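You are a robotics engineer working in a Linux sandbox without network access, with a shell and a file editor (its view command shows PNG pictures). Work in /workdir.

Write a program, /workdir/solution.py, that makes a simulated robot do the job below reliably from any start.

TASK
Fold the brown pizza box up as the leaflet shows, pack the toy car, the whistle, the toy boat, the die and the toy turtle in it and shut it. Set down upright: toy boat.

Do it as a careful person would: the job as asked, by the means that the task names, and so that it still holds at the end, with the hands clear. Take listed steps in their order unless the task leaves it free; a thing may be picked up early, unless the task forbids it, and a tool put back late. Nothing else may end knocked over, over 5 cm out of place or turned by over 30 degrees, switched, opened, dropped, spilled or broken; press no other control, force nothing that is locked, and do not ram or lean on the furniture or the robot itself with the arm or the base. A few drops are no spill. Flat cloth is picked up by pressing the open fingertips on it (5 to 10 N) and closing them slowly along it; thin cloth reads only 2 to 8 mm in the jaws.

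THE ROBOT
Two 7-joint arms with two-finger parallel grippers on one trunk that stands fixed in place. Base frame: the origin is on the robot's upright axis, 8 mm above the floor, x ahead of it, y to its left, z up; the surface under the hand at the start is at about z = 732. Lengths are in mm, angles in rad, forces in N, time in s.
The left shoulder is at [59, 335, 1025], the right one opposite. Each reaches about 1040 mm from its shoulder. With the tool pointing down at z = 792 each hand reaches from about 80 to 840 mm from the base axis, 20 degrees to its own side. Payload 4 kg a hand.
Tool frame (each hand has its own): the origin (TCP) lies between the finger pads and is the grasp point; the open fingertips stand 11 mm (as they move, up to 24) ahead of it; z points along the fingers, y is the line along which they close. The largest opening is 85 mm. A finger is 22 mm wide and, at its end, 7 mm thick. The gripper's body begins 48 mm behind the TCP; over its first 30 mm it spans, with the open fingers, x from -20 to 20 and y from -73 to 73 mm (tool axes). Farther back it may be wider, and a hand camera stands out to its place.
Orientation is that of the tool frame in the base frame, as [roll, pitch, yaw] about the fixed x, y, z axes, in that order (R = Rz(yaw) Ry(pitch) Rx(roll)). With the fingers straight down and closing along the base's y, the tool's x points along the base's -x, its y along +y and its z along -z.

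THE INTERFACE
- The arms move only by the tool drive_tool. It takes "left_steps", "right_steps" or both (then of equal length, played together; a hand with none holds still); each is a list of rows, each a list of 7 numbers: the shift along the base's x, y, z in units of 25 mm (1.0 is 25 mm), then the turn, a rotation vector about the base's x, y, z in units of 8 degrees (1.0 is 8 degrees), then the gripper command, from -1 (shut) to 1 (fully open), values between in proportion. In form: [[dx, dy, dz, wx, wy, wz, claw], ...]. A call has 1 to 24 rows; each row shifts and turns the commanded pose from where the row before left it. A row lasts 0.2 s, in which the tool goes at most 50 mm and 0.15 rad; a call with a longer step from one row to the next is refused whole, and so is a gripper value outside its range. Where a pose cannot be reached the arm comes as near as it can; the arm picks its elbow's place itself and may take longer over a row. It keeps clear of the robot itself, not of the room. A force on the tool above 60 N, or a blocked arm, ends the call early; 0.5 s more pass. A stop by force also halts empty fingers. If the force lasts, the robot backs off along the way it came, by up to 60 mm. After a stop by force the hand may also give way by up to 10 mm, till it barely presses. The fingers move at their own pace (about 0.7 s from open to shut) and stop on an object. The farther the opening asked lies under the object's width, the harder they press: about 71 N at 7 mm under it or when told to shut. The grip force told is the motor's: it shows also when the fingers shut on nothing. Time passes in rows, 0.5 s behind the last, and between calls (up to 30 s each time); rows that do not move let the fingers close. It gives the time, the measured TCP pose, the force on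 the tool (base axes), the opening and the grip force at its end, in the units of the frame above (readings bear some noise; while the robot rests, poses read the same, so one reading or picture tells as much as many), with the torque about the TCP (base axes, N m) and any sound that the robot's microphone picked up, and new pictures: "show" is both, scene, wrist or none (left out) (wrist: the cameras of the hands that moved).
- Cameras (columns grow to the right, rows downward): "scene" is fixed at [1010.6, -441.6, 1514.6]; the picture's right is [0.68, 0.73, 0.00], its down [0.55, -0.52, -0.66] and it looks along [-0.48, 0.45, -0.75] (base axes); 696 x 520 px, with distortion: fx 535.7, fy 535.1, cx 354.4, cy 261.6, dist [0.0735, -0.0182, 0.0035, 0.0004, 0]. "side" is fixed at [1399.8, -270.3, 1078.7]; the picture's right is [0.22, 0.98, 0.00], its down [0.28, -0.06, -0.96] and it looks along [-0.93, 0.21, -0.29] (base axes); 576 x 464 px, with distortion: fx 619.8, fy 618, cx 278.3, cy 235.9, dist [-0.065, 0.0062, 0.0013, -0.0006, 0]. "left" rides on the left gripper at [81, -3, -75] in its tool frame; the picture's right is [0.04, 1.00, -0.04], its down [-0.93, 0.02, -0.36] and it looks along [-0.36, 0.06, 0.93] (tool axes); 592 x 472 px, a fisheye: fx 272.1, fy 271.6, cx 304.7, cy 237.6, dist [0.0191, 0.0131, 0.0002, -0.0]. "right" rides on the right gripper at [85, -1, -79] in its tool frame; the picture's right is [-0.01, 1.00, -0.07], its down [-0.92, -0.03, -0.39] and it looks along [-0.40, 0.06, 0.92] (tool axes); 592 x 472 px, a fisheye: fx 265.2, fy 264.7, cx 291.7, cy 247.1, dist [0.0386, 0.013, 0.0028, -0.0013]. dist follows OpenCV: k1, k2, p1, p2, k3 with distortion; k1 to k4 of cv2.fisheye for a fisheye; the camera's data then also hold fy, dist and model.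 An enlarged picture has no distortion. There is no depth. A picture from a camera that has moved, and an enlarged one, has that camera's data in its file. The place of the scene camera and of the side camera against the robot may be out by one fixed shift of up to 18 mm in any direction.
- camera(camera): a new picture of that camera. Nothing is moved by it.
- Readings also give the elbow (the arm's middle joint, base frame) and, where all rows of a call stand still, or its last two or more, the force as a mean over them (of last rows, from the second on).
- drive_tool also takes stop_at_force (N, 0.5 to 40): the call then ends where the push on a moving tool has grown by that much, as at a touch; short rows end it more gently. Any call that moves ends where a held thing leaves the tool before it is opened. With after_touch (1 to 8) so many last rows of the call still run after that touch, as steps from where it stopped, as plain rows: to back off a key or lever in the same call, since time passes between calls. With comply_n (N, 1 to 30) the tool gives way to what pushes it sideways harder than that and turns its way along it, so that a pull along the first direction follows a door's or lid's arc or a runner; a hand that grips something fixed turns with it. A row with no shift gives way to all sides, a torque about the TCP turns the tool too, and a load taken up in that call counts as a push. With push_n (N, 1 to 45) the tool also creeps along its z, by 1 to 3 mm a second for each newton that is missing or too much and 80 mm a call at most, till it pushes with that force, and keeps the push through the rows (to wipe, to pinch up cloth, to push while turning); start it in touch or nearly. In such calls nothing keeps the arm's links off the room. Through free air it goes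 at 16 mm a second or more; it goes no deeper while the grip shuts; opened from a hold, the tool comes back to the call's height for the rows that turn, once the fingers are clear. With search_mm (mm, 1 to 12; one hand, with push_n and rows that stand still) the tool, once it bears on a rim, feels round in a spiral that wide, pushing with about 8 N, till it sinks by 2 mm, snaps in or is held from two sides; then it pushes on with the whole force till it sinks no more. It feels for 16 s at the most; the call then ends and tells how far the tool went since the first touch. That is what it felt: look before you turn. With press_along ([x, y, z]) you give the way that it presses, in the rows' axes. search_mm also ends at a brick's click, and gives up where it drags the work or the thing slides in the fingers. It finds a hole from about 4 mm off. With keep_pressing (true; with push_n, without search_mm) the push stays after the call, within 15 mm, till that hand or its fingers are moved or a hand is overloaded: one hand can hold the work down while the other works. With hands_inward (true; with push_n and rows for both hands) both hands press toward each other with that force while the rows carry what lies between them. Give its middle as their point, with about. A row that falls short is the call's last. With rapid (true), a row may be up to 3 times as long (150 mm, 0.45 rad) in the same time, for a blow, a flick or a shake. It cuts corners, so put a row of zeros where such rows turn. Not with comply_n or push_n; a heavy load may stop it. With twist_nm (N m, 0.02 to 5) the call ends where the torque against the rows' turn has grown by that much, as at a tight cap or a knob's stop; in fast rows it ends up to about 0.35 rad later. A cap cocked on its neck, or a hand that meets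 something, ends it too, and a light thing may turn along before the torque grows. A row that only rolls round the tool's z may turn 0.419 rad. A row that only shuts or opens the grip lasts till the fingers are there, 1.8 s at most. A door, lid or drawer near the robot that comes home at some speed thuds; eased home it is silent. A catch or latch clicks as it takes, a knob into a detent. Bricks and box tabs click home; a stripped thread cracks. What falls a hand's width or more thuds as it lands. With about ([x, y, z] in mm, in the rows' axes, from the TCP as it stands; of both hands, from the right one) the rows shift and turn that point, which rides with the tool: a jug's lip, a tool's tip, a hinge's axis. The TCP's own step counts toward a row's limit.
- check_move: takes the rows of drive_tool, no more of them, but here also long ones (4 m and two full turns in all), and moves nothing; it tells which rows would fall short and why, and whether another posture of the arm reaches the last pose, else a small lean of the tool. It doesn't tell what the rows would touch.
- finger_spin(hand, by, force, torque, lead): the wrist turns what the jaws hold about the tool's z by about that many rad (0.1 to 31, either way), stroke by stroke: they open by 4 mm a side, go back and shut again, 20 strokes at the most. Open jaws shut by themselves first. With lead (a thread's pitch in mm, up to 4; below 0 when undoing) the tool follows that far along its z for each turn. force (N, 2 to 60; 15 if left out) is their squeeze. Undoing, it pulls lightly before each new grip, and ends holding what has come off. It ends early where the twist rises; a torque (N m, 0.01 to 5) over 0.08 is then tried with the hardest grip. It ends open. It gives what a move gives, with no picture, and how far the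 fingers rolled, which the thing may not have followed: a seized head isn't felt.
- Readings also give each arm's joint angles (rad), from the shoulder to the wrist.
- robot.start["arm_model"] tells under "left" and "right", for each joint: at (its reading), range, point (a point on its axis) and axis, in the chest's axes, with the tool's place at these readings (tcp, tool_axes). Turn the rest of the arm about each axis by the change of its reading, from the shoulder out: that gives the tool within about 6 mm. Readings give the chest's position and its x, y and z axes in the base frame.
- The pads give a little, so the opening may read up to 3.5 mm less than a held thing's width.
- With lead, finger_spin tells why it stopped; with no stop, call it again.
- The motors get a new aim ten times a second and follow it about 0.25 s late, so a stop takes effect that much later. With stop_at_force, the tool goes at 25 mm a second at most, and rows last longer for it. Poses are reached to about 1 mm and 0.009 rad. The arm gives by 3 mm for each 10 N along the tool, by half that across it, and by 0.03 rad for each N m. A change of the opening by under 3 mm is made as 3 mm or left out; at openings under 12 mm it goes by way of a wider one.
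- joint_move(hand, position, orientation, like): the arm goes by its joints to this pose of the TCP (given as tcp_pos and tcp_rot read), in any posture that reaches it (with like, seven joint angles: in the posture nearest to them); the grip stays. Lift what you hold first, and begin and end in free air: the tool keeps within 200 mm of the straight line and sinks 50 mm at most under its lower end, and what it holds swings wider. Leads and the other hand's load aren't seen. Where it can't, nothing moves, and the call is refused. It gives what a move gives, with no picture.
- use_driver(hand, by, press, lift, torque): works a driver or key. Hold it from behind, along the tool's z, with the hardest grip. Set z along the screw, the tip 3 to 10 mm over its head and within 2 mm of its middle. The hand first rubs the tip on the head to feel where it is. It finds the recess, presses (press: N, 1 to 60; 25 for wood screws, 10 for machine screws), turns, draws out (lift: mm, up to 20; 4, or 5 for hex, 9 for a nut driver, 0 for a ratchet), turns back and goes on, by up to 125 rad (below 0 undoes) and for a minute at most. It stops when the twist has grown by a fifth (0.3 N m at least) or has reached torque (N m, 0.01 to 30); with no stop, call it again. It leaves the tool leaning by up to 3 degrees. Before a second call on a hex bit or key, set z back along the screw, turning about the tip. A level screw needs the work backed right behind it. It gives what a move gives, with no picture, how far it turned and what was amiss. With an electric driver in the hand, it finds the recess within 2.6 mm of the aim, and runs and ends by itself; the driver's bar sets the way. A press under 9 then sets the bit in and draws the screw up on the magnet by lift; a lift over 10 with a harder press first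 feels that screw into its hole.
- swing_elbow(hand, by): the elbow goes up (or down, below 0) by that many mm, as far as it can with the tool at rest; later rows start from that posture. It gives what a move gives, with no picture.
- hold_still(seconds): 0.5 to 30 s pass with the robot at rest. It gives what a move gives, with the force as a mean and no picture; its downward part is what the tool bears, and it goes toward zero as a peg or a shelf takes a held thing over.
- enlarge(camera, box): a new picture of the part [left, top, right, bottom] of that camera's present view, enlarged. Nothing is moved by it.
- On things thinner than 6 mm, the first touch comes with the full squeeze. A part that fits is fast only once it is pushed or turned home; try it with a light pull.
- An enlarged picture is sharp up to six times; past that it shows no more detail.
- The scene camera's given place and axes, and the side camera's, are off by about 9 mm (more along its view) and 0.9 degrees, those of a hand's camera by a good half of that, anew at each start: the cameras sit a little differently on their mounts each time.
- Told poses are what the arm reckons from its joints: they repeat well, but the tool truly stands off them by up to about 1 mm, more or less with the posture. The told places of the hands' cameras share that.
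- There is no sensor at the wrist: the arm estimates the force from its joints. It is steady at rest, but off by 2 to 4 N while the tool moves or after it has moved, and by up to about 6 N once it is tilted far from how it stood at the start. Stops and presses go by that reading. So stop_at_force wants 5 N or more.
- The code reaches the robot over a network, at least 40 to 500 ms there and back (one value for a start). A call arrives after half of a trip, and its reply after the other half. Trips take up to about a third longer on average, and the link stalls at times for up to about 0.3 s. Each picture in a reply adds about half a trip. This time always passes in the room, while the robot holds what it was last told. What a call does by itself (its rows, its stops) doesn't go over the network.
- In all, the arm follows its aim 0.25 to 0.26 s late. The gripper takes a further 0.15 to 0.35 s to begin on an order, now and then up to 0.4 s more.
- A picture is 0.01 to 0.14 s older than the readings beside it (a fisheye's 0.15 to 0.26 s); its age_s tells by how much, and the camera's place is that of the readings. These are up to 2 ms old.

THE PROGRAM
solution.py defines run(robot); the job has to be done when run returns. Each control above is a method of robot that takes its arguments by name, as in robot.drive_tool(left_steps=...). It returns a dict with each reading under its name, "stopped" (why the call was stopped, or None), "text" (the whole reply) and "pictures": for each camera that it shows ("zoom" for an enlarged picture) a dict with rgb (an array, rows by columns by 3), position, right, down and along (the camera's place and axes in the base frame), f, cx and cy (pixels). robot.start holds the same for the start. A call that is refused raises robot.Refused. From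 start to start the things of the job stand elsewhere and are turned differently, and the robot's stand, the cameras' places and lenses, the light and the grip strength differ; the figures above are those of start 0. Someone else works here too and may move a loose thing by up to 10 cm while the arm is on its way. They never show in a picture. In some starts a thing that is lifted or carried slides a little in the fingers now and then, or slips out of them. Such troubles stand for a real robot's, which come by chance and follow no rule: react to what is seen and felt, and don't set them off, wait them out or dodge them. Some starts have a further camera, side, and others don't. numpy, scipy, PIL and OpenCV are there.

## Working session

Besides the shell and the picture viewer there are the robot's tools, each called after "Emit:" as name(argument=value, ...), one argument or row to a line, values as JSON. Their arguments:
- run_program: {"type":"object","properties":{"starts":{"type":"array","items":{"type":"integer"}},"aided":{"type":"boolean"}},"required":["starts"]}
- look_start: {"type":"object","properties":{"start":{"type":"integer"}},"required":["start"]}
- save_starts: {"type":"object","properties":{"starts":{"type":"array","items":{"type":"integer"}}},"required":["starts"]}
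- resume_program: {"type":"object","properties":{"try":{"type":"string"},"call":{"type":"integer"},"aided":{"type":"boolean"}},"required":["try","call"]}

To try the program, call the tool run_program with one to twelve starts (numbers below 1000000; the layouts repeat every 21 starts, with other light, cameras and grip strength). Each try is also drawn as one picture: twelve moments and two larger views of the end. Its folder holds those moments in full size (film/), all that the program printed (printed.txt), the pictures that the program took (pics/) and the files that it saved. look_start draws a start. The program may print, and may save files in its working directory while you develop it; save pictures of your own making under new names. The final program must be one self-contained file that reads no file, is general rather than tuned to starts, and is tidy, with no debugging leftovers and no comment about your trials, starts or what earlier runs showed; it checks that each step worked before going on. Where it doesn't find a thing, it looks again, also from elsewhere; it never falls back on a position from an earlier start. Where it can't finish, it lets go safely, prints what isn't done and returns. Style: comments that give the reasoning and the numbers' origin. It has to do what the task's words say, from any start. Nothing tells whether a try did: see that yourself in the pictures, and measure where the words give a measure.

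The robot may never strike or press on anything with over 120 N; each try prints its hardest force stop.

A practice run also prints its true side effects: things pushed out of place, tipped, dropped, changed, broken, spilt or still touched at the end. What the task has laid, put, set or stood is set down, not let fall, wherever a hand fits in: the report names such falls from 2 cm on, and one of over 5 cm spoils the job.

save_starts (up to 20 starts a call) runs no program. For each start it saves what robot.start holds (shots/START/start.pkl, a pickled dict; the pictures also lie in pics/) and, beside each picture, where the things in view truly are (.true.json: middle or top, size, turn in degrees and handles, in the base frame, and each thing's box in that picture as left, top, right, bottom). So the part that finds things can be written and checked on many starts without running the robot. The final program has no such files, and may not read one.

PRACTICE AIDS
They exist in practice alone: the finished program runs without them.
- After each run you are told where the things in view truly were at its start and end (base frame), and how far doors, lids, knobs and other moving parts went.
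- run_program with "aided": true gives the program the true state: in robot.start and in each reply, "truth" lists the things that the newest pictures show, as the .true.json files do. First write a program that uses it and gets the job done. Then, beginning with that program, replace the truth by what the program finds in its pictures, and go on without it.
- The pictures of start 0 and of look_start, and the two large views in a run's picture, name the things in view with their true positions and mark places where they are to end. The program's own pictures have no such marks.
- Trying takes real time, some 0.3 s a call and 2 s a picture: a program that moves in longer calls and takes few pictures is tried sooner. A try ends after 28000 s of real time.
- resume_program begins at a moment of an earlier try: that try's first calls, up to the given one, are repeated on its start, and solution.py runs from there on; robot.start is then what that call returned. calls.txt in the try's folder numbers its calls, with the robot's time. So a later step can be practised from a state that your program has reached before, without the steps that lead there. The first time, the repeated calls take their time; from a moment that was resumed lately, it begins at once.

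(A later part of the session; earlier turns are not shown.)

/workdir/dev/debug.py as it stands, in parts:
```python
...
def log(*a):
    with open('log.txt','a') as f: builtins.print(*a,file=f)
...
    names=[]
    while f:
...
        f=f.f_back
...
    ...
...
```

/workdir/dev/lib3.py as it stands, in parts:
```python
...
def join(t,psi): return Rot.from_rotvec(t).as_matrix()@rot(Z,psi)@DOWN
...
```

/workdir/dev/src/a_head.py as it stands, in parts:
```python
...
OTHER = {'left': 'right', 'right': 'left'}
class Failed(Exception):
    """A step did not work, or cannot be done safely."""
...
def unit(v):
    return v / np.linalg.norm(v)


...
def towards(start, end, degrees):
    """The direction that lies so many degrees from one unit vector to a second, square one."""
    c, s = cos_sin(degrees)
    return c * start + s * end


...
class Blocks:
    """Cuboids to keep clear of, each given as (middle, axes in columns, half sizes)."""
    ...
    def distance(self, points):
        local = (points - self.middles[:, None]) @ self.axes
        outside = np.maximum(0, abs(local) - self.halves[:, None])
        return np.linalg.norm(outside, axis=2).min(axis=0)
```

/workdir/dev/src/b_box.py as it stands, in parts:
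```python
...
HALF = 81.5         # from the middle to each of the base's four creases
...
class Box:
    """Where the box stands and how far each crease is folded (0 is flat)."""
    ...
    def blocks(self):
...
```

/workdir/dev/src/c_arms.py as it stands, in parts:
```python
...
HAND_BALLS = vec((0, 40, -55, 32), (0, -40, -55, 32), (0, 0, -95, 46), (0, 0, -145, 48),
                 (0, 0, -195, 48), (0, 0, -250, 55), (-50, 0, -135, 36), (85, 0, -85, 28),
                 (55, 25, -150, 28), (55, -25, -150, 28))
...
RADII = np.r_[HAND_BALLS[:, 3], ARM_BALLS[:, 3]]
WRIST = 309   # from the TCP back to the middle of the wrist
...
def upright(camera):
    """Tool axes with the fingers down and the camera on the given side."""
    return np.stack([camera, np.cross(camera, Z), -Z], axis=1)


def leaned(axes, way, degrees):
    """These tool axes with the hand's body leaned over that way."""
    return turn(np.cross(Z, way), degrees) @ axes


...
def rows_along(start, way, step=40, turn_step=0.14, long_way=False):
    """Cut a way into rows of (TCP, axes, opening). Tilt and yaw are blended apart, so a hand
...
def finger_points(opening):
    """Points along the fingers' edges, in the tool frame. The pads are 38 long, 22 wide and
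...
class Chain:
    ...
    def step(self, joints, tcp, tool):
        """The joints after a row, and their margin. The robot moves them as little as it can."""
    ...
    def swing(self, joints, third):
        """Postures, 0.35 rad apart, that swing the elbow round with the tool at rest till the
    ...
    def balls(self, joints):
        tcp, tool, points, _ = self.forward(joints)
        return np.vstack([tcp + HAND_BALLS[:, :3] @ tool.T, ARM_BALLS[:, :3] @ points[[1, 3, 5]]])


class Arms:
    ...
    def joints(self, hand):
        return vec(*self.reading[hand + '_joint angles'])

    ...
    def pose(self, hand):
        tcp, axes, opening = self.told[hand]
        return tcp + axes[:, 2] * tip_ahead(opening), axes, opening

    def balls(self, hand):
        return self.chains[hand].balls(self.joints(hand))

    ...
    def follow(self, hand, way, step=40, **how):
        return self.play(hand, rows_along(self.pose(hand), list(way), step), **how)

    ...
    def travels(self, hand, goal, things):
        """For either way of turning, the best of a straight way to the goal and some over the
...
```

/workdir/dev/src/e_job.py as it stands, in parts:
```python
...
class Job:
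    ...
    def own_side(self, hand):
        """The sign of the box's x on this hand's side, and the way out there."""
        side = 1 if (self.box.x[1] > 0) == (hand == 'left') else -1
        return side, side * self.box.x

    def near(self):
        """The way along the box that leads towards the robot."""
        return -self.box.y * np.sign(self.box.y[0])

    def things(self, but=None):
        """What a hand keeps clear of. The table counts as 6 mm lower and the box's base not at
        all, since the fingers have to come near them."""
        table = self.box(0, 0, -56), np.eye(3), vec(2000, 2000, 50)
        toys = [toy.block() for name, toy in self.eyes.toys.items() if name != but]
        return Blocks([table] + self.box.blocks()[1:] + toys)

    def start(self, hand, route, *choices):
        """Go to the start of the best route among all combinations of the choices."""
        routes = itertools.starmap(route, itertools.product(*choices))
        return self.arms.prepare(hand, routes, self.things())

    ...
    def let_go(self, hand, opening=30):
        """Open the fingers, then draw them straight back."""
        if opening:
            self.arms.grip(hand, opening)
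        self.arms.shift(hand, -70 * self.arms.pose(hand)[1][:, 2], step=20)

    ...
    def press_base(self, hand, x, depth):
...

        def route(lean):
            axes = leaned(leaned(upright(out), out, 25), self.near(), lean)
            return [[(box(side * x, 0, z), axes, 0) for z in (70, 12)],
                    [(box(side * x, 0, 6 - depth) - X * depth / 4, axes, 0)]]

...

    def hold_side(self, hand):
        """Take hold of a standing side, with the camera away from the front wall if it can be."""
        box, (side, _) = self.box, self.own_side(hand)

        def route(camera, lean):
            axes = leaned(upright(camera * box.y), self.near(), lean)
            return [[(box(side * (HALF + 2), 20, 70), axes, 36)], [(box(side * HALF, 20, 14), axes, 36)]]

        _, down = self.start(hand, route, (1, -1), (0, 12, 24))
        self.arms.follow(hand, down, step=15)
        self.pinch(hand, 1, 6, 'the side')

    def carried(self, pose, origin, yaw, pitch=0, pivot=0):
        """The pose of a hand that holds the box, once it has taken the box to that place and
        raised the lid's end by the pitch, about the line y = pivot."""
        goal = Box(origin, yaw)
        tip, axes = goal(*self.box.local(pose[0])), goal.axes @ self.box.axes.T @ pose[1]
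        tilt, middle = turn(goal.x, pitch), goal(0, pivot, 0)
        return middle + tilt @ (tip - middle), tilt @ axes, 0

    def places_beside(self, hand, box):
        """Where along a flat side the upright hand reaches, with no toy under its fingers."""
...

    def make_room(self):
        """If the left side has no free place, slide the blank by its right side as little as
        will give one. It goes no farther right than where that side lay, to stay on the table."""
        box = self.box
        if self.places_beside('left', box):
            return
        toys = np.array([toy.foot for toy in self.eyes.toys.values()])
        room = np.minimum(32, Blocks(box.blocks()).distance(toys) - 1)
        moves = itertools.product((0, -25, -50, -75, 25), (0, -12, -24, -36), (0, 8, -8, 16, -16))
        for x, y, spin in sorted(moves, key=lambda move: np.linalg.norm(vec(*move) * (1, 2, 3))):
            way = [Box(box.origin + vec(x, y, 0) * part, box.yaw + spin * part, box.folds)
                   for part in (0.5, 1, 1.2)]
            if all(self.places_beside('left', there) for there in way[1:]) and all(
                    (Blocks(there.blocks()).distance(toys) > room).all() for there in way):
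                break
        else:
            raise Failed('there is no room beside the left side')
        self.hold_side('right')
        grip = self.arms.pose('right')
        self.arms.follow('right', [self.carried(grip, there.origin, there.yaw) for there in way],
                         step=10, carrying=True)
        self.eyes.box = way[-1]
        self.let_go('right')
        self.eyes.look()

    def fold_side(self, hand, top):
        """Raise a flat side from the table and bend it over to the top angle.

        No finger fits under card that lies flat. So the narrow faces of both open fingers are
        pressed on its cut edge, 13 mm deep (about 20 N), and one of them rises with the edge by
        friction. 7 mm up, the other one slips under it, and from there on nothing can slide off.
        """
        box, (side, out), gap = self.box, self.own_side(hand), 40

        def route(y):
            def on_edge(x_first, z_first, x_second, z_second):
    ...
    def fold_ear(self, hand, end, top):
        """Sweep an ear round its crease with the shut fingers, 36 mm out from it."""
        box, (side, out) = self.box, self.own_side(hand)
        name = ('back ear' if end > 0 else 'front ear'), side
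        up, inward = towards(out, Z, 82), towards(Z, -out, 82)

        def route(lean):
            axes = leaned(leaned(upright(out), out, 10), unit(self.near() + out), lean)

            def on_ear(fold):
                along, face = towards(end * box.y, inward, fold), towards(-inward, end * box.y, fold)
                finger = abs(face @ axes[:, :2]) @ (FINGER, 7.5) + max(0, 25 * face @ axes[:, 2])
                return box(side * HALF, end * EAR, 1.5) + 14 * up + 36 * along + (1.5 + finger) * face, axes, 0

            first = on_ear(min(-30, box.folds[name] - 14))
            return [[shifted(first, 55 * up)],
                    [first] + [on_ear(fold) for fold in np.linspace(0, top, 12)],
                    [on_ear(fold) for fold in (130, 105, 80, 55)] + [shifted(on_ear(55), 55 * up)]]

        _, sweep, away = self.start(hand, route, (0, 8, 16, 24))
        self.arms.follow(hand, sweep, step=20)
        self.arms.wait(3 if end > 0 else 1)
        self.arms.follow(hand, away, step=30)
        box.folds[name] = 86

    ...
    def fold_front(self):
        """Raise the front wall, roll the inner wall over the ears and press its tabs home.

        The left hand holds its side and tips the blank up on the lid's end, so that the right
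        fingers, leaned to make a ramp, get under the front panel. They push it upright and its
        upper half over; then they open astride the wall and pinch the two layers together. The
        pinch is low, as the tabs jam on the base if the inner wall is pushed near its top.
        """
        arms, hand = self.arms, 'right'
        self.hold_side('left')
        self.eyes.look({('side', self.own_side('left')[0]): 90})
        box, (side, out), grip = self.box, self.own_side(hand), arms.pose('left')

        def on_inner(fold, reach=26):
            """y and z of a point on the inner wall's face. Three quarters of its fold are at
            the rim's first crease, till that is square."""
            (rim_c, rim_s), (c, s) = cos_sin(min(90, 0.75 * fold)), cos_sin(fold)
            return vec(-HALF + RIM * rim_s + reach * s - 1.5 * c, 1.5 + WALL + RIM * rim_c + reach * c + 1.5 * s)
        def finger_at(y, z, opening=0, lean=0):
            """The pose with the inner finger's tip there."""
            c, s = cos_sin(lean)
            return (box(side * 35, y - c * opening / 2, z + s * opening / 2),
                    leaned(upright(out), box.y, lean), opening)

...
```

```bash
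    return {x['name'].replace('brown pizza box ',''):x for x in t}
def angles(r):
    T=truth(r); b=T.get('brown pizza box')
    return (f"box{[round(v) for v in b['centre']]} {b['yaw']:.0f} t{b['tilt']} " if b else '')+' '.join(f"{short(k)}={T[n]['now']:.0f}" for n,k in TRUE.items() if n in T and abs(T[n]['now'])>0.6)
def caller():
    f=sys._getframe(2)
    names=[]
    while f:
        if isinstance(f.f_locals.get('self'),Job) and not f.f_code.co_name.startswith(('start','<','attempt')): names.append(f.f_code.co_name)
        f=f.f_back
    return '<'.join(names[:2])
_take=Arms.take
def take(s,reply):
    _take(s,reply)
    extra=[l for l in reply['text'].split('\n') if l and not l.startswith(('left_','right_','chest','clock','left joints','right joints','truth','stops so far','hardest press'))]
    if extra: log('   !',' | '.join(extra)[:260])
Arms.take=take
_play=Arms.play
def play(s,hand,rows,*a,**k):
    try: return _play(s,hand,rows,*a,**k)
    finally:
        B=JOB.eyes.box
        if B is not None: log(f"  [{s.robot.n}] {caller()}",hand[0],B.local(s.tip(hand)),'err',(s.tip(hand)-s.pose(hand)[0])@B.axes,'F',s.force(hand)@B.axes,'oF',(s.force(OTHER[hand])@B.axes).round(),'g',s.opening(hand),angles(s.reading))
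        if any(n in caller() for n in SNAP): zoom(JOB.eyes)
Arms.play=play
_prepare=Arms.prepare
def prepare(s,hand,*a,**k):
    t=time.process_time()
    try: r=_prepare(s,hand,*a,**k)
    except Failed as e: log('   plan FAILED',caller(),hand,e); raise
    log('   plan',caller(),hand,'score %.0f rank %d rows %d swing %d'%s.score,'cpu %.1f'%(time.process_time()-t)); return r
Arms.prepare=prepare
class Counted:
    def __init__(s,r): s.r=r; s.n=0; s.start=r.start; s.Refused=r.Refused; s.fake=type(r).__name__=='Fake'
    def __getattr__(s,name):
        f=getattr(s.r,name)
        def g(**k): s.n+=1; return f(**k)
        return g
def zoom(E,P=None,size=290):
    c=E.scene; P=E.box(0,60,30) if P is None else P; d=P-c['position']; z=d@c['along']
    u,v=c['cx']+c['f']*(d@c['right'])/z,c['cy']+c['f']*(d@c['down'])/z; r=size*c['f']/z; H,W=c['shape']
    return E.robot.enlarge(camera='scene',box=[int(max(0,u-r)),int(max(0,v-r*.85)),int(min(W,u+r)),int(min(H,v+r*.85))])
class TrueEyes:
    def __init__(s,robot,arms):
        s.robot,s.arms=robot,arms; s.box=None; s.toys={}; s.shots=[]
    def shoot(s,cams,tag):
        T={}; s.arms.wait(0.5); pics={}
        for c in cams:
            r=zoom(s) if c=='scene' else s.robot.camera(camera=c)
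            T.update(truth(r))
            if not s.robot.fake:
                p=dict(list(r['pictures'].values())[0]); p['png']=cv2.imencode('.png',p.pop('rgb'))[1]; pics[c]=p
        if not s.robot.fake:
            pickle.dump(dict(tag=tag,pics=pics,truth=T,reading={k:v for k,v in s.arms.reading.items() if k not in('pictures','truth')},origin=s.box.origin,yaw=s.box.yaw,folds=s.box.folds),open(f'look{s.robot.n:03d}.pkl','wb'))
        return T
    def first_look(s):
        T=truth(s.robot.start); c=dict(s.robot.start['pictures']['scene']); c['shape']=c.pop('rgb').shape[:2]; s.scene=c
        b=T['brown pizza box']; s.box=Box([*b['centre'][:2],b['foot_top_z'][0]],b['yaw'])
        key=min(LAYOUTS,key=lambda k:np.hypot(k[0]-b['centre'][0],k[1]-b['centre'][1])); L=dict(LAYOUTS[key]); L.update(T)
        l=L['box leaflet']; s.leaflet=leaflet_block(vec(*l['centre'][:2],s.box.origin[2])-96*turn(Z,l['yaw'])[:,1],l['yaw'])
        for n in TOYS: s.toys[n]=Toy(n,vec(*L[n]['centre'][:2],s.box.origin[2]),L[n]['yaw'])
    def keep_view(s,hand): s.shoot([hand],'view')
    def calibrate(s,table=None):
        if table and not s.robot.fake: log('table',round(table,1),'true',s.box.origin[2]); s.box.origin[2]=table
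    def look(s,expect={}):
        s.box.folds.update(expect); T=s.shoot(['left','right','scene'],'look')
        if s.robot.fake: return
        b=T['brown pizza box']; folds=dict(s.box.folds); folds.update({k:T[n]['now'] for n,k in TRUE.items() if n in T})
        s.box=Box([*b['centre'][:2],s.box.origin[2]],b['yaw'],folds); log('LOOK',s.robot.n,'%.0fs'%s.arms.reading['clock'],angles({'truth':list(T.values())})); save_state()
    def find_toys(s,hand=None):
        T=s.shoot([hand or 'scene'],'toys')
        if s.robot.fake: return
        for n in TOYS:
            if n in T:
                t=T[n]; foot=vec(*t['centre'][:2],s.box.origin[2]); foot[2]+=CARD*(abs(s.box.local(foot)).max()<80); s.toys[n]=Toy(n,foot,t['yaw'])
        log('TOYS',s.robot.n,' '.join(f"{n[-4:]}{s.box.local(s.toys[n].foot)[:2].round()} {T[n]['yaw']:.0f} t{T[n]['tilt']}" for n in TOYS if n in T)); save_state()
def save_state():
    E=JOB.eyes; d={k:v for k,v in vars(E).items() if k not in('robot','arms','box','toys','views')}
    pickle.dump(dict(eyes=d,box=(E.box.origin,E.box.yaw,E.box.folds),toys={n:(t.foot,t.yaw) for n,t in E.toys.items()},told=JOB.arms.told,model=MODEL),open(f'state{JOB.arms.robot.n:03d}.pkl','wb'))
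SNAP=()
_init=Job.__init__
def init(s,robot):
    global JOB; JOB=s; _init(s,robot)
Job.__init__=init
def resumed(robot):
    st=pickle.loads(STATE); robot.start['arm_model']=st['model']; robot.n=STATE_N
    global MODEL; MODEL=st['model']
    J=Job(robot); vars(J.eyes).update(st['eyes']); J.eyes.box=Box(*st['box']); J.eyes.toys={n:Toy(n,*v) for n,v in st['toys'].items()}
    J.arms.told=st['told']; J.arms.leaflet=Blocks([J.eyes.leaflet]); return J
main=run
def run(robot):
    global MODEL; MODEL=robot.start.get('arm_model'); robot=Counted(robot)
    try: main(robot)
    except Failed as e:
        if robot.fake: raise
        log('STUCK',e,' > '.join(f'{f.name}:{f.lineno}' for f in traceback.extract_tb(e.__traceback__))); zoom(JOB.eyes)
E
cd /workdir && python3 - <<'E'
import json,os
L={}
for i in range(21):
    T={}
    for j in (i+21,i):
        for c in ('scene','side','left','right'):
            f=f'shots/{j}/pics/000_{c}.true.json'
            if os.path.exists(f): T.update({t['name']:t for t in json.load(open(f))['things']})
    T.setdefault('box leaflet',dict(name='box leaflet',centre=[620,185,870],yaw=0))
    L[tuple(T['brown pizza box']['centre'][:2])]={n:dict(centre=t['centre'][:2],yaw=t['yaw']) for n,t in T.items() if n in('toy car','whistle','toy boat','die','toy turtle','box leaflet')}
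open('dev/layouts_const.py','w').write('LAYOUTS='+repr(L)+'\n')
E
cat > mk.sh <<'E'
#!/bin/bash
# mk.sh [-]: dev build = src + debug + main (stdin text with '-').  env: EYES=true uses the truth; STATE=runs/x/stateNNN.pkl embeds a resume state
[ "$1" = "-" ] && cat > dev/main.py
cat dev/src/*.py dev/debug.py dev/layouts_const.py > solution.py
[ "$EYES" = true ] && echo "Eyes=TrueEyes" >> solution.py
[ -n "$STATE" ] && python3 -c "import sys;f=sys.argv[1];print('STATE=',open(f,'rb').read());print('STATE_N=',int(f[-7:-4]))" $STATE >> solution.py
cat dev/main.py >> solution.py
E
python3 - <<'E'
p='/workdir/dev/fake.py'; s=open(p).read()
s=s.replace("        return s.reply(0.2*n+0.5,text)","""        for h in lib3.HANDS: s.d[h+'_contact_force']=[0,0,30]
        r=s.reply(0.2*n+0.5,text)
        if 'stop_at_force' in kw: r['stopped']='force'
        return r""")
s=s.replace("""    try: runpy.run_path('/workdir/solution.py')['run'](r)""","""    try:
        ns={}; exec(compile(open('/workdir/solution.py').read(),'solution.py','exec'),ns)
        def pinch(self,hand,lo,hi,what):
            w=self.arms.opening(hand)-20; self.arms.grip(hand,0)
            if hi>30: self.arms.reading[hand+'_opening']=w
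        ns['Job'].pinch=pinch; ns['run'](r)""")
s=s.replace("""    return f"{i} {r.d['clock']:.0f}s {r.calls} calls {err} | {L[-1] if L and err!='ok' else ''}\"""","""    import re
    low=[' '.join(l.split()[1:5]).replace(' score','') for l in L if 'FAILED' in l or float(re.search(r'score (\\S+)',l).group(1))<9]
    cpu=sum(float(l.split()[-1]) for l in L if 'cpu' in l)
    return f"{i} {r.d['clock']:.0f}s {r.calls} calls cpu {cpu:.0f} {err} | {'; '.join(low)}\"""")
s=s.replace("' > '.join(f'{f.name}:{f.lineno}' for f in tb[1:])","' > '.join(f'{f.name}:{f.lineno}' for f in tb[3:] if f.name not in('prepare','start','play'))")
open(p,'w').write(s)
E
export OMP_NUM_THREADS=1; echo | EYES=true ./mk.sh - && time python3 dev/fake.py -v 6 | cut -c1-200
```

```text
6 173s 95 calls cpu 0 Failed('the right hand has no clear way') fold_front:805 | FAILED fold_front right the
plan hover<park left score 18 rank 4 rows 36 swing 0 cpu 0.1
plan hover<survey right score 20 rank 1 rows 13 swing 0 cpu 0.0
plan hover<survey right score 20 rank 1 rows 24 swing 0 cpu 0.0
plan hover<survey right score 20 rank 1 rows 5 swing 0 cpu 0.0
plan hover<stand_aside right score 20 rank 1 rows 5 swing 0 cpu 0.0
plan hover<survey left score 20 rank 1 rows 9 swing 0 cpu 0.0
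plan press_base<fold_sides_and_ears left score 20 rank 1 rows 4 swing 0 cpu 0.0
plan fold_side<fold_sides_and_ears right score 20 rank 1 rows 3 swing 0 cpu 0.0
plan hover<stand_aside left score 20 rank 1 rows 4 swing 0 cpu 0.0
plan press_base<fold_sides_and_ears right score 20 rank 1 rows 3 swing 0 cpu 0.0
plan fold_side<fold_sides_and_ears left score 20 rank 1 rows 3 swing 0 cpu 0.0
plan hover<stand_aside left score 20 rank 1 rows 3 swing 0 cpu 0.0
plan press_base<fold_sides_and_ears right score 20 rank 1 rows 1 swing 0 cpu 0.0
plan fold_ear<fold_sides_and_ears left score 20 rank 1 rows 5 swing 0 cpu 0.0
plan fold_ear<fold_sides_and_ears left score 20 rank 1 rows 6 swing 0 cpu 0.0
plan hover<stand_aside right score 20 rank 1 rows 4 swing 0 cpu 0.0
plan press_base<fold_sides_and_ears left score 20 rank 1 rows 3 swing 0 cpu 0.0
plan fold_ear<fold_sides_and_ears right score 20 rank 1 rows 5 swing 0 cpu 0.0
plan fold_ear<fold_sides_and_ears right score 20 rank 1 rows 6 swing 0 cpu 0.0
plan square_side<fold_sides_and_ears right score 20 rank 1 rows 2 swing 0 cpu 0.0
plan hold_side<fold_front left score 20 rank 1 rows 13 swing 0 cpu 0.0
plan FAILED fold_front right the right hand has no clear way
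real	0m1.132s
user	0m1.020s
sys	0m0.047s
```

```bash
cd /workdir && python3 - <<'E'
p='/workdir/dev/debug.py'; s=open(p).read()
s=s.replace('''def prepare(s,hand,*a,**k):
    t=time.process_time()
    try: r=_prepare(s,hand,*a,**k)
    except Failed as e: log('   plan FAILED',caller(),hand,e); raise
''','''def parts(s,hand,q,rows,things):
    ch=s.chains[hand]; oth=s.balls(OTHER[hand]); W={}
    def put(n,v,i):
        if v<W.get(n,(20,))[0]: W[n]=(round(v),i)
    for i,(p,R,g) in enumerate(rows):
        if q is None:
            re_=np.linalg.norm(p-WRIST*R[:,2]-ch.shoulder); b=p+HAND_BALLS[:,:3]@R.T
            put('far',735-re_,i); put('near',re_-243,i); d=s.leaflet.distance(b)-HAND_BALLS[:,3]; put('leaf%d'%d.argmin(),d.min(),i)
            if things: put('fing',2.5*things.distance(p+finger_points(g)@R.T).min(),i); d=things.distance(b)-HAND_BALLS[:,3]; put('ball%d'%d.argmin(),2.5*d.min(),i)
        else:
            q,m=ch.step(q,p,R); b=ch.balls(q); j=np.minimum(q-ch.limits[:,0],ch.limits[:,1]-q).argmin()+1; put('j%d'%j,m,i)
            if m<-30: break
            d=np.linalg.norm(b[:,None]-oth,axis=2)-RADII-RADII[:,None]; put('oth%d/%d'%np.unravel_index(d.argmin(),d.shape),d.min(),i)
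            d=s.leaflet.distance(b)-RADII; put('leaf%d'%d.argmin(),d.min(),i); put('elb',(b[-1,2]-1050)/4,i)
    return min([v[0] for v in W.values()]+[20]),' '.join(f'{n}={v[0]}@{v[1]}' for n,v in sorted(W.items(),key=lambda x:x[1])[:3])+f' /{len(rows)}'
def why(s,hand,routes,things,touching=True,carrying=False):
    ch=s.chains[hand]; q=s.joints(hand); sw=[[]]+list(filter(None,(ch.swing(q,j) for j in (0,.4,-.4,.8,-.8)))); out=[]
    for i,legs in enumerate(routes):
        first,*rest=itertools.chain(*legs); work=rows_along(first,[first]+rest,60 if touching else 15,.25); m,t=parts(s,hand,None,work,None if touching else things)
        if m<-20: out.append((m,f'why {i} work {t}')); continue
        best=(-999,'')
        for rows,_,_ in s.travels(hand,first,things):
            m2,t2=parts(s,hand,None,rows,things); m3,t3=max(parts(s,hand,([q]+w)[-1],rows+work,None) for w in sw)
            best=max(best,(min(m,m2,m3)+m3/1000,f'why {i} work {t} travel {t2} arm {t3}'))
        out.append(best)
    for m,t in sorted(out,reverse=True)[:3]: log('      ',t)
def prepare(s,hand,routes,*a,**k):
    t=time.process_time(); routes,copy=itertools.tee(routes)
    try: r=_prepare(s,hand,routes,*a,**k)
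    except Failed as e:
        log('   plan FAILED',caller(),hand,e)
        if 'clear way' in str(e): why(s,hand,list(copy),*a,**k)
        raise
''')
open(p,'w').write(s)
p='/workdir/dev/fake.py'; s=open(p).read()
s=s.replace("""{'; '.join(low)}\"""","""{'; '.join(low)}\"+''.join('\\n    '+l.strip() for l in open('log.txt').readlines()[-3:] if l.strip().startswith('why'))""")
open(p,'w').write(s)
E
export OMP_NUM_THREADS=1; EYES=true ./mk.sh && time python3 dev/fake.py | cut -c1-200
```

```text
0 173s 95 calls cpu 0 Failed('the right hand has no clear way') fold_front:805 | FAILED fold_front right the
    why 5 work  /50 travel  /9 arm oth6/3=-7@29 oth10/10=-5@33 oth6/6=4@41 /59
    why 4 work  /49 travel  /7 arm oth6/3=-7@26 oth10/10=-5@30 oth6/6=4@38 /56
    why 3 work  /49 travel  /8 arm oth6/3=-7@27 oth10/10=-5@31 oth6/6=4@39 /57
1 170s 94 calls cpu 0 Failed('the right hand has no clear way') fold_front:805 | FAILED fold_front right the
    why 4 work  /49 travel  /7 arm oth6/3=-7@26 oth10/10=-5@29 oth6/6=4@38 /56
    why 2 work  /49 travel  /7 arm oth6/3=-7@26 oth10/10=-5@29 oth6/6=4@38 /56
    why 0 work near=-33@0 /49
2 170s 94 calls cpu 0 Failed('the right hand has no clear way') fold_front:805 | FAILED fold_front right the
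    why 5 work  /50 travel  /9 arm oth6/8=-21@36 /59
    why 3 work  /49 travel  /8 arm oth6/8=-21@34 /57
    why 1 work  /49 travel  /7 arm oth6/8=-21@33 /56
3 174s 95 calls cpu 0 Failed('the right hand has no clear way') fold_front:805 | FAILED fold_front right the
    why 4 work  /49 travel  /7 arm oth6/3=-7@26 oth10/10=-5@29 oth6/6=4@38 /56
    why 2 work  /49 travel  /7 arm oth6/3=-7@26 oth10/10=-5@29 oth6/6=4@38 /56
    why 0 work near=-9@0 /49 travel near=-9@9 /10 arm oth6/3=-7@29 oth10/10=-5@32 j4=-1@11 /59
4 168s 94 calls cpu 0 Failed('the right hand has no clear way') fold_front:805 | FAILED fold_front right the
    why 4 work  /49 travel  /7 arm oth6/3=-7@26 oth10/10=-5@30 oth6/6=4@38 /56
    why 2 work  /49 travel  /7 arm oth6/3=-7@26 oth10/10=-5@30 oth6/6=4@38 /56
    why 0 work near=7@0 /49 travel near=7@5 /6 arm oth6/3=-7@25 oth10/10=-5@29 j4=4@8 /55
5 179s 96 calls cpu 0 Failed('the right hand has no clear way') fold_front:805 | FAILED fold_front right the
    why 4 work  /49 travel  /7 arm oth6/3=-7@26 oth10/10=-5@29 oth6/6=4@38 /56
    why 3 work near=-1@2 /49 travel  /8 arm oth6/3=-7@27 oth10/10=-5@30 j4=3@10 /57
    why 2 work  /49 travel  /7 arm oth6/3=-7@26 oth10/10=-5@29 oth6/6=4@38 /56
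6 173s 95 calls cpu 0 Failed('the right hand has no clear way') fold_front:805 | FAILED fold_front right the
    why 4 work  /49 travel  /7 arm oth6/3=-7@26 oth10/10=-5@30 oth6/6=4@38 /56
    why 2 work  /49 travel  /7 arm oth6/3=-7@26 oth10/10=-5@30 oth6/6=4@38 /56
    why 0 work  /49 travel  /6 arm oth6/3=-7@25 oth10/10=-5@29 oth6/6=4@37 /55
7 184s 104 calls cpu 0 Failed('the right hand has no clear way') fold_front:805 | FAILED fold_front right the
    why 4 work  /49 travel  /7 arm oth6/8=-21@33 elb=16@8 /56
    why 3 work  /49 travel  /8 arm oth6/8=-21@34 /57
    why 2 work  /49 travel  /7 arm oth6/8=-21@33 /56
8 193s 105 calls cpu 0 Failed('the right hand has no clear way') fold_front:805 | fold_ear<fold_sides_and_ears left 6; FAILED fold_front right the
    why 5 work  /50 travel  /9 arm oth6/3=-7@29 oth10/10=-5@32 oth6/6=4@41 /59
    why 3 work  /49 travel  /8 arm oth6/3=-7@27 oth10/10=-5@30 oth6/6=4@39 /57
    why 1 work far=11@0 /49 travel far=11@6 /7 arm oth6/3=-7@26 oth10/10=-5@29 oth6/6=4@38 /56
9 173s 95 calls cpu 0 Failed('the right hand has no clear way') fold_front:805 | FAILED fold_front right the
    why 4 work  /49 travel  /7 arm oth6/3=-7@26 oth10/10=-5@29 oth6/6=4@38 /56
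    why 2 work  /49 travel  /7 arm oth6/3=-7@26 oth10/10=-5@29 oth6/6=4@38 /56
    why 1 work  /49 travel  /7 arm oth6/3=-7@26 oth10/10=-5@29 oth6/6=4@38 /56
10 170s 94 calls cpu 0 Failed('the right hand has no clear way') fold_front:805 | fold_ear<fold_sides_and_ears left 6; FAILED fold_front right the
    why 5 work  /50 travel  /9 arm oth6/8=-19@29 oth6/7=14@54 oth13/10=17@43 /59
    why 3 work far=15@0 /49 travel far=15@7 /8 arm oth6/8=-19@27 oth13/10=-4@56 elb=9@9 /57
    why 1 work far=-42@0 /49
11 125s 61 calls cpu 0 Failed('the left hand has no clear way') fold_sides_and_ears:752 > fold_ear:720 | FAILED fold_ear<fold_sides_and_ears left the
    why 1 work leaf7=-7@1 /19 travel leaf7=19@5 /6 arm leaf7=-7@7 /25
    why 2 work leaf7=-19@1 /19 travel leaf7=7@5 /6 arm leaf7=-19@7 /25
    why 3 work leaf7=-25@1 /19
12 157s 80 calls cpu 0 Failed('the right hand has no clear way') fold_sides_and_ears:752 > fold_ear:720 | FAILED fold_ear<fold_sides_and_ears right the
    why 0 work far=-28@0 /19
    why 3 work far=-4@0 /19 travel far=-4@5 /6 arm j4=-31@9 elb=-13@8 /25
    why 2 work far=-10@0 /19 travel far=-10@47 /48 arm j7=-32@18 /67
13 175s 97 calls cpu 0 Failed('the right hand has no clear way') fold_front:805 | FAILED fold_front right the
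    why 5 work  /50 travel  /9 arm oth6/3=-7@29 oth10/10=-5@31 oth6/6=4@41 /59
    why 4 work  /49 travel  /7 arm oth6/3=-7@26 oth10/10=-5@28 oth6/6=4@38 /56
    why 3 work  /49 travel  /8 arm oth6/3=-7@27 oth10/10=-5@29 oth6/6=4@39 /57
14 121s 65 calls cpu 0 Failed('the left hand has no clear way') fold_sides_and_ears:751 > fold_ear:720 | FAILED fold_ear<fold_sides_and_ears left the
    why 3 work far=-50@3 /19
    why 2 work far=-73@3 /19
    why 1 work far=-98@3 /19
15 174s 95 calls cpu 0 Failed('the right hand has no clear way') fold_front:805 | FAILED fold_front right the
    why 4 work  /49 travel  /7 arm oth6/3=-7@26 oth10/10=-5@29 oth6/6=4@38 /56
    why 2 work  /49 travel  /7 arm oth6/3=-7@26 oth10/10=-5@29 oth6/6=4@38 /56
    why 0 work  /49 travel  /6 arm oth6/3=-7@25 oth10/10=-5@28 oth6/6=4@37 /55
16 168s 94 calls cpu 0 Failed('the right hand has no clear way') fold_front:805 | FAILED fold_front right the
    why 4 work  /49 travel  /7 arm oth6/3=-7@26 oth10/10=-5@30 oth6/6=4@38 /56
    why 2 work  /49 travel  /7 arm oth6/3=-7@26 oth10/10=-5@30 oth6/6=4@38 /56
    why 1 work  /49 travel  /7 arm oth6/3=-7@26 oth10/10=-5@30 oth6/6=4@38 /56
17 174s 95 calls cpu 0 Failed('the right hand has no clear way') fold_front:805 | FAILED fold_front right the
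    why 4 work  /49 travel  /7 arm oth6/3=-7@26 oth10/10=-5@29 oth6/6=4@38 /56
    why 2 work  /49 travel  /7 arm oth6/3=-7@26 oth10/10=-5@29 oth6/6=4@38 /56
    why 0 work  /49 travel  /6 arm oth6/3=-7@25 oth10/10=-5@28 oth6/6=4@37 /55
18 171s 94 calls cpu 0 Failed('the right hand has no clear way') fold_front:805 | FAILED fold_front right the
    why 4 work  /49 travel  /7 arm oth6/3=-7@26 oth10/10=-5@30 oth6/6=4@38 /56
    why 2 work  /49 travel  /7 arm oth6/3=-7@26 oth10/10=-5@30 oth6/6=4@38 /56
    why 1 work near=-7@0 /49 travel near=-7@45 /46 arm j7=-46@47 j4=0@43 /95
19 184s 104 calls cpu 0 Failed('the right hand has no clear way') fold_front:805 | FAILED fold_front right the
    why 4 work  /49 travel  /7 arm oth6/3=-7@26 oth10/10=-5@29 oth6/6=4@38 /56
    why 2 work  /49 travel  /7 arm oth6/3=-7@26 oth10/10=-5@29 oth6/6=4@38 /56
    why 0 work  /49 travel  /6 arm oth6/3=-7@25 oth10/10=-5@28 oth6/6=4@37 /55
20 173s 95 calls cpu 0 Failed('the right hand has no clear way') fold_front:805 | FAILED fold_front right the
    why 5 work far=-7@34 /50 travel  /42 arm j7=-31@35 elb=14@34 /92
    why 3 work far=-15@0 /49 travel far=-17@45 /48 arm j7=-31@36 elb=8@35 j4=14@32 /97
    why 1 work far=-72@0 /49
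real	0m13.986s
user	0m27.263s
sys	0m0.226s
```

```bash
cd /workdir && cat > dev/ed.py <<'E'
"""tiny helper: sub(file, old, new); func(file, name, newtext) replaces a def (any indent)"""
import re
def P(f): return f if f.startswith('/') else '/workdir/dev/'+({'a':'src/a_head.py','b':'src/b_box.py','c':'src/c_arms.py','d':'src/d_eyes.py','e':'src/e_job.py'}.get(f,f))
def sub(f,old,new,n=1):
    s=open(P(f)).read(); assert s.count(old)==n,(s.count(old),old); open(P(f),'w').write(s.replace(old,new))
def func(f,name,new):
    s=open(P(f)).read(); m=list(re.finditer(r'^( *)def '+name+r'\(.*\n(?:(?:\1 .*)?\n)*',s,re.M)); assert len(m)==1,(name,len(m)); m=m[0]
    tail=len(m.group(0))-len(m.group(0).rstrip('\n'))
    open(P(f),'w').write(s[:m.start()]+(new.strip('\n')+'\n'*tail if new.strip() else '')+s[m.end():])
E
cd dev && python3 - <<'E'
from ed import *
func('e','make_room','''
    def make_room(self):
        """Slide the blank by its right side, if a toy lies too close to the left one or the far
        ears are a long reach. It goes no farther right than where that side lay, and so stays on
        the table."""
        box = self.box
        toys = np.array([toy.foot for toy in self.eyes.toys.values()])
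        room = np.minimum(32, Blocks(box.blocks()).distance(toys) - 1)

        def slid(move, part=1):
            return Box(box.origin + move * (part, part, 0), box.yaw + move[2] * part, box.folds)

        def cost(move):
            reaches = [np.linalg.norm(slid(move)(self.own_side(hand)[0] * 110, y, 345) - self.arms.chains[hand].shoulder)
                       - easy for hand, easy in (('left', 760), ('right', 700)) for y in (110, -110)]
            return 3 * np.maximum(0, reaches).sum() + np.linalg.norm(move * (1, 2, 2)) + 30 * move.any()

        moves = itertools.product(range(-100, 26, 25), (0, -12, -24, -36), range(-32, 33, 8))
        for move in sorted(map(np.array, moves), key=cost):
            way = [slid(move, part) for part in (0.2, 0.4, 0.6, 0.8, 1)]
            if all(self.places_beside('left', there) for there in way[-2:]) and all(
                    (Blocks(there.blocks()).distance(toys) > room).all() for there in way):
                break
        else:
            raise Failed('there is no room beside the left side')
        log('   plan room', move, 'score 20 cpu 0')  #DEV
        if move.any():
            self.hold_side('right', 0)
            grip = self.arms.pose('right')
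            self.arms.follow('right', [self.carried(grip, there.origin, there.yaw) for there in way],
                             step=12, carrying=True)
            self.eyes.box = way[-1]
            self.let_go('right')
            self.eyes.look()
''')
sub('e','def hold_side(self, hand):','def hold_side(self, hand, y):')
sub('e','[[(box(side * (HALF + 2), 20, 70), axes, 36)], [(box(side * HALF, 20, 14), axes, 36)]]','[[(box(side * (HALF + 2), y, 70), axes, 36)], [(box(side * HALF, y, 14), axes, 36)]]')
sub('e',"self.hold_side('left')","self.hold_side('left', 40)")
sub('e','box(side * 35, y - c','box(side * 44, y - c')
sub('e','''        def route(lean):
            axes = leaned(leaned(upright(out), out, 10), unit(self.near() + out), lean)
''','''        def route(camera, lean):
            axes = leaned(leaned(upright(towards(out, self.near(), camera)), out, 10), unit(self.near() + out), lean)
''')
sub('e',"self.start(hand, route, (0, 8, 16, 24))","self.start(hand, route, (0, -55), (0, 8, 16, 24))")
E
cd ..; export OMP_NUM_THREADS=1; EYES=true ./mk.sh && time python3 dev/fake.py | cut -c1-230; grep -H room /tmp/fake*/log.txt | grep 'plan room' | grep -v '0 0 0' | cut -c6-50
```

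```text
0 216s 118 calls cpu 0 Failed('the right hand has no clear way') fold_lid:1001 > turn_round:903 | fold_front right 5; FAILED turn_round<fold_lid right the
    why 2 work far=-10@24 /39 travel  /24 arm j4=0@48 elb=6@48 /63
    why 1 work far=-38@22 /39
    why 0 work far=-38@22 /39
1 214s 117 calls cpu 0 Failed('the right hand has no clear way') fold_lid:1001 > turn_round:903 | fold_front right 5; FAILED turn_round<fold_lid right the
    why 2 work far=-6@19 /34 travel  /24 arm j4=-2@45 elb=8@45 j6=20@40 /58
    why 1 work far=-31@18 /34
    why 0 work far=-31@18 /34
2 170s 94 calls cpu 0 Failed('the right hand has no clear way') fold_front:814 | FAILED fold_front right the
    why 5 work  /50 travel  /9 arm oth6/8=-13@29 oth12/10=11@58 /59
    why 3 work  /49 travel  /8 arm oth6/8=-13@27 oth12/10=8@52 /57
    why 1 work  /49 travel  /7 arm oth6/8=-13@26 oth12/10=8@53 /56
3 217s 118 calls cpu 0 Failed('the right hand has no clear way') fold_lid:1001 > turn_round:903 | fold_front right 5; FAILED turn_round<fold_lid right the
    why 2 work far=-6@20 /35 travel  /24 arm j4=-7@43 elb=6@43 j6=16@41 /59
    why 1 work far=-30@19 /35
    why 0 work far=-30@19 /35
4 211s 117 calls cpu 0 Failed('the right hand has no clear way') fold_lid:1001 > turn_round:903 | fold_front right 4; FAILED turn_round<fold_lid right the
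    why 2 work far=0@22 /36 travel  /24 arm elb=13@46 j4=13@46 /60
    why 1 work far=-23@20 /36
    why 0 work far=-23@20 /36
5 284s 141 calls cpu 1 Failed('the left hand has no clear way') fold_lid:1002 > twist_wing:964 | fold_front right 5; FAILED twist_wing<fold_lid left the
    why 6 work far=11@35 /46 travel  /51 arm j7=-30@36 /97
    why 3 work far=11@34 /45 travel  /29 arm j7=-30@15 /74
    why 7 work far=11@35 /46 travel  /29 arm j7=-31@25 /75
6 216s 118 calls cpu 0 Failed('the right hand has no clear way') fold_lid:1001 > turn_round:903 | fold_front right 5; FAILED turn_round<fold_lid right the
    why 3 work far=-33@21 /36
    why 2 work far=-33@21 /36
    why 1 work far=-60@19 /36
7 184s 104 calls cpu 0 Failed('the right hand has no clear way') fold_front:814 | FAILED fold_front right the
    why 4 work  /49 travel  /7 arm oth6/8=-13@26 elb=14@8 /56
    why 3 work  /49 travel  /8 arm oth6/8=-13@27 /57
    why 2 work  /49 travel  /7 arm oth6/8=-13@26 /56
8 184s 104 calls cpu 0 Failed('the right hand has no clear way') fold_front:814 | FAILED fold_front right the
    why 5 work  /50 travel  /9 arm oth6/8=-13@29 oth12/10=9@58 /59
    why 3 work  /49 travel  /8 arm oth6/8=-13@27 oth12/10=8@52 /57
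    why 1 work far=18@0 /49 travel far=18@6 /7 arm oth6/8=-13@26 oth12/10=9@55 elb=12@8 /56
9 470s 239 calls cpu 3 Failed('the left hand has no clear way') pack:1081 > pack_toy:1068 | fold_front right 5; turn_round<fold_lid right 5; pack_toy<pack left 7; pack_toy<pack right 6; FAILED pack_toy<pack left the
    why 2 work fing=0@6 far=13@11 ball1=18@6 /12 travel far=13@31 /32 arm  /44
    why 1 work fing=0@6 far=13@11 ball0=18@6 /12 travel far=13@7 /8 arm  /20
    why 3 work far=-4@0 fing=10@5 /12 travel far=-4@19 /20 arm j4=1@20 elb=8@26 /32
10 186s 105 calls cpu 0 Failed('the right hand has no clear way') fold_front:814 | FAILED fold_front right the
    why 5 work  /50 travel  /9 arm oth6/8=-13@29 oth12/10=16@58 /59
    why 3 work  /49 travel  /8 arm oth6/8=-13@27 oth12/10=16@55 elb=17@9 /57
    why 1 work far=-18@0 /49 travel far=-18@45 /46 arm j7=-31@35 elb=4@34 /95
11 180s 96 calls cpu 0 Failed('the right hand has no clear way') fold_front:814 | FAILED fold_front right the
    why 5 work  /50 travel  /9 arm oth6/8=-13@29 oth12/10=9@58 /59
    why 3 work  /49 travel  /8 arm oth6/8=-13@27 oth12/10=7@52 /57
    why 1 work  /49 travel  /7 arm oth6/8=-13@26 oth12/10=7@51 /56
12 196s 108 calls cpu 0 Failed('the right hand has no clear way') fold_front:814 | FAILED fold_front right the
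    why 5 work  /50 travel  /9 arm oth6/8=-13@29 oth12/10=0@57 oth13/10=6@43 /59
    why 3 work far=-7@0 /49 travel far=-7@43 /44 arm j7=-30@33 elb=13@32 /93
    why 1 work far=-62@0 /49
13 217s 120 calls cpu 0 Failed('the right hand has no clear way') fold_lid:1001 > turn_round:903 | fold_front right 5; FAILED turn_round<fold_lid right the
    why 2 work far=0@26 /41 travel  /24 arm elb=13@51 j4=13@51 /65
    why 1 work far=-27@25 /41
    why 0 work far=-27@25 /41
14 186s 104 calls cpu 0 Failed('the right hand has no clear way') fold_front:814 | FAILED fold_front right the
    why 4 work  /49 travel  /7 arm oth6/3=-4@26 oth6/4=-1@25 oth10/10=6@38 /56
    why 2 work  /49 travel  /7 arm oth6/3=-4@26 oth6/4=-1@25 oth10/10=6@38 /56
    why 0 work  /49 travel  /6 arm oth6/3=-4@25 oth6/4=-1@24 oth10/10=6@37 /55
15 276s 140 calls cpu 1 Failed('the left hand has no clear way') fold_lid:1002 > twist_wing:964 | fold_front right 5; FAILED twist_wing<fold_lid left the
    why 7 work  /46 travel  /24 arm oth10/14=-5@59 oth10/13=13@58 /70
    why 6 work  /46 travel  /5 arm oth10/14=-5@40 oth10/13=13@39 j7=15@49 /51
    why 3 work  /45 travel  /24 arm oth10/14=-5@58 oth10/13=13@57 /69
16 210s 117 calls cpu 0 Failed('the right hand has no clear way') fold_lid:1001 > turn_round:903 | fold_front right 5; FAILED turn_round<fold_lid right the
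    why 3 work far=-75@21 /38
    why 2 work far=-75@21 /38
    why 1 work far=-102@20 /38
17 466s 243 calls cpu 3 Failed('the left hand has no clear way') pack:1081 > pack_toy:1068 | fold_front right 5; twist_wing<fold_lid left 4; FAILED pack_toy<pack left the
    why 0 work fing=4@6 /12 travel  /6 arm  /18
    why 5 work ball0=-24@5 far=-19@0 fing=0@5 /12
    why 4 work ball7=-29@6 fing=5@6 /12
18 215s 117 calls cpu 0 Failed('the right hand has no clear way') fold_lid:1001 > turn_round:903 | fold_front right 4; FAILED turn_round<fold_lid right the
    why 3 work far=-44@21 /37
    why 2 work far=-44@21 /37
    why 1 work far=-69@19 /37
19 190s 107 calls cpu 0 Failed('the left hand was stopped: it cannot get there') fold_front:817 > follow:399 | fold_front right 5
20 186s 105 calls cpu 0 Failed('the right hand has no clear way') fold_front:814 | FAILED fold_front right the
    why 5 work  /50 travel  /9 arm oth6/8=-13@29 oth12/10=1@54 /59
    why 3 work  /49 travel  /8 arm oth6/8=-13@27 oth12/10=1@56 oth13/10=11@41 /57
    why 1 work far=-23@0 /49
fake10/log.txt:   plan room [-25   0   0] sco
fake12/log.txt:   plan room [-25   0  -8] sco
fake14/log.txt:   plan room [ 0  0 32] score 
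fake19/log.txt:   plan room [0 0 8] score 20 
fake20/log.txt:   plan room [-50 -12   0] sco
fake7/log.txt:   plan room [-25   0   0] scor
fake8/log.txt:   plan room [  0 -12   8] scor
real	0m20.679s
user	0m39.596s
sys	0m0.125s
```

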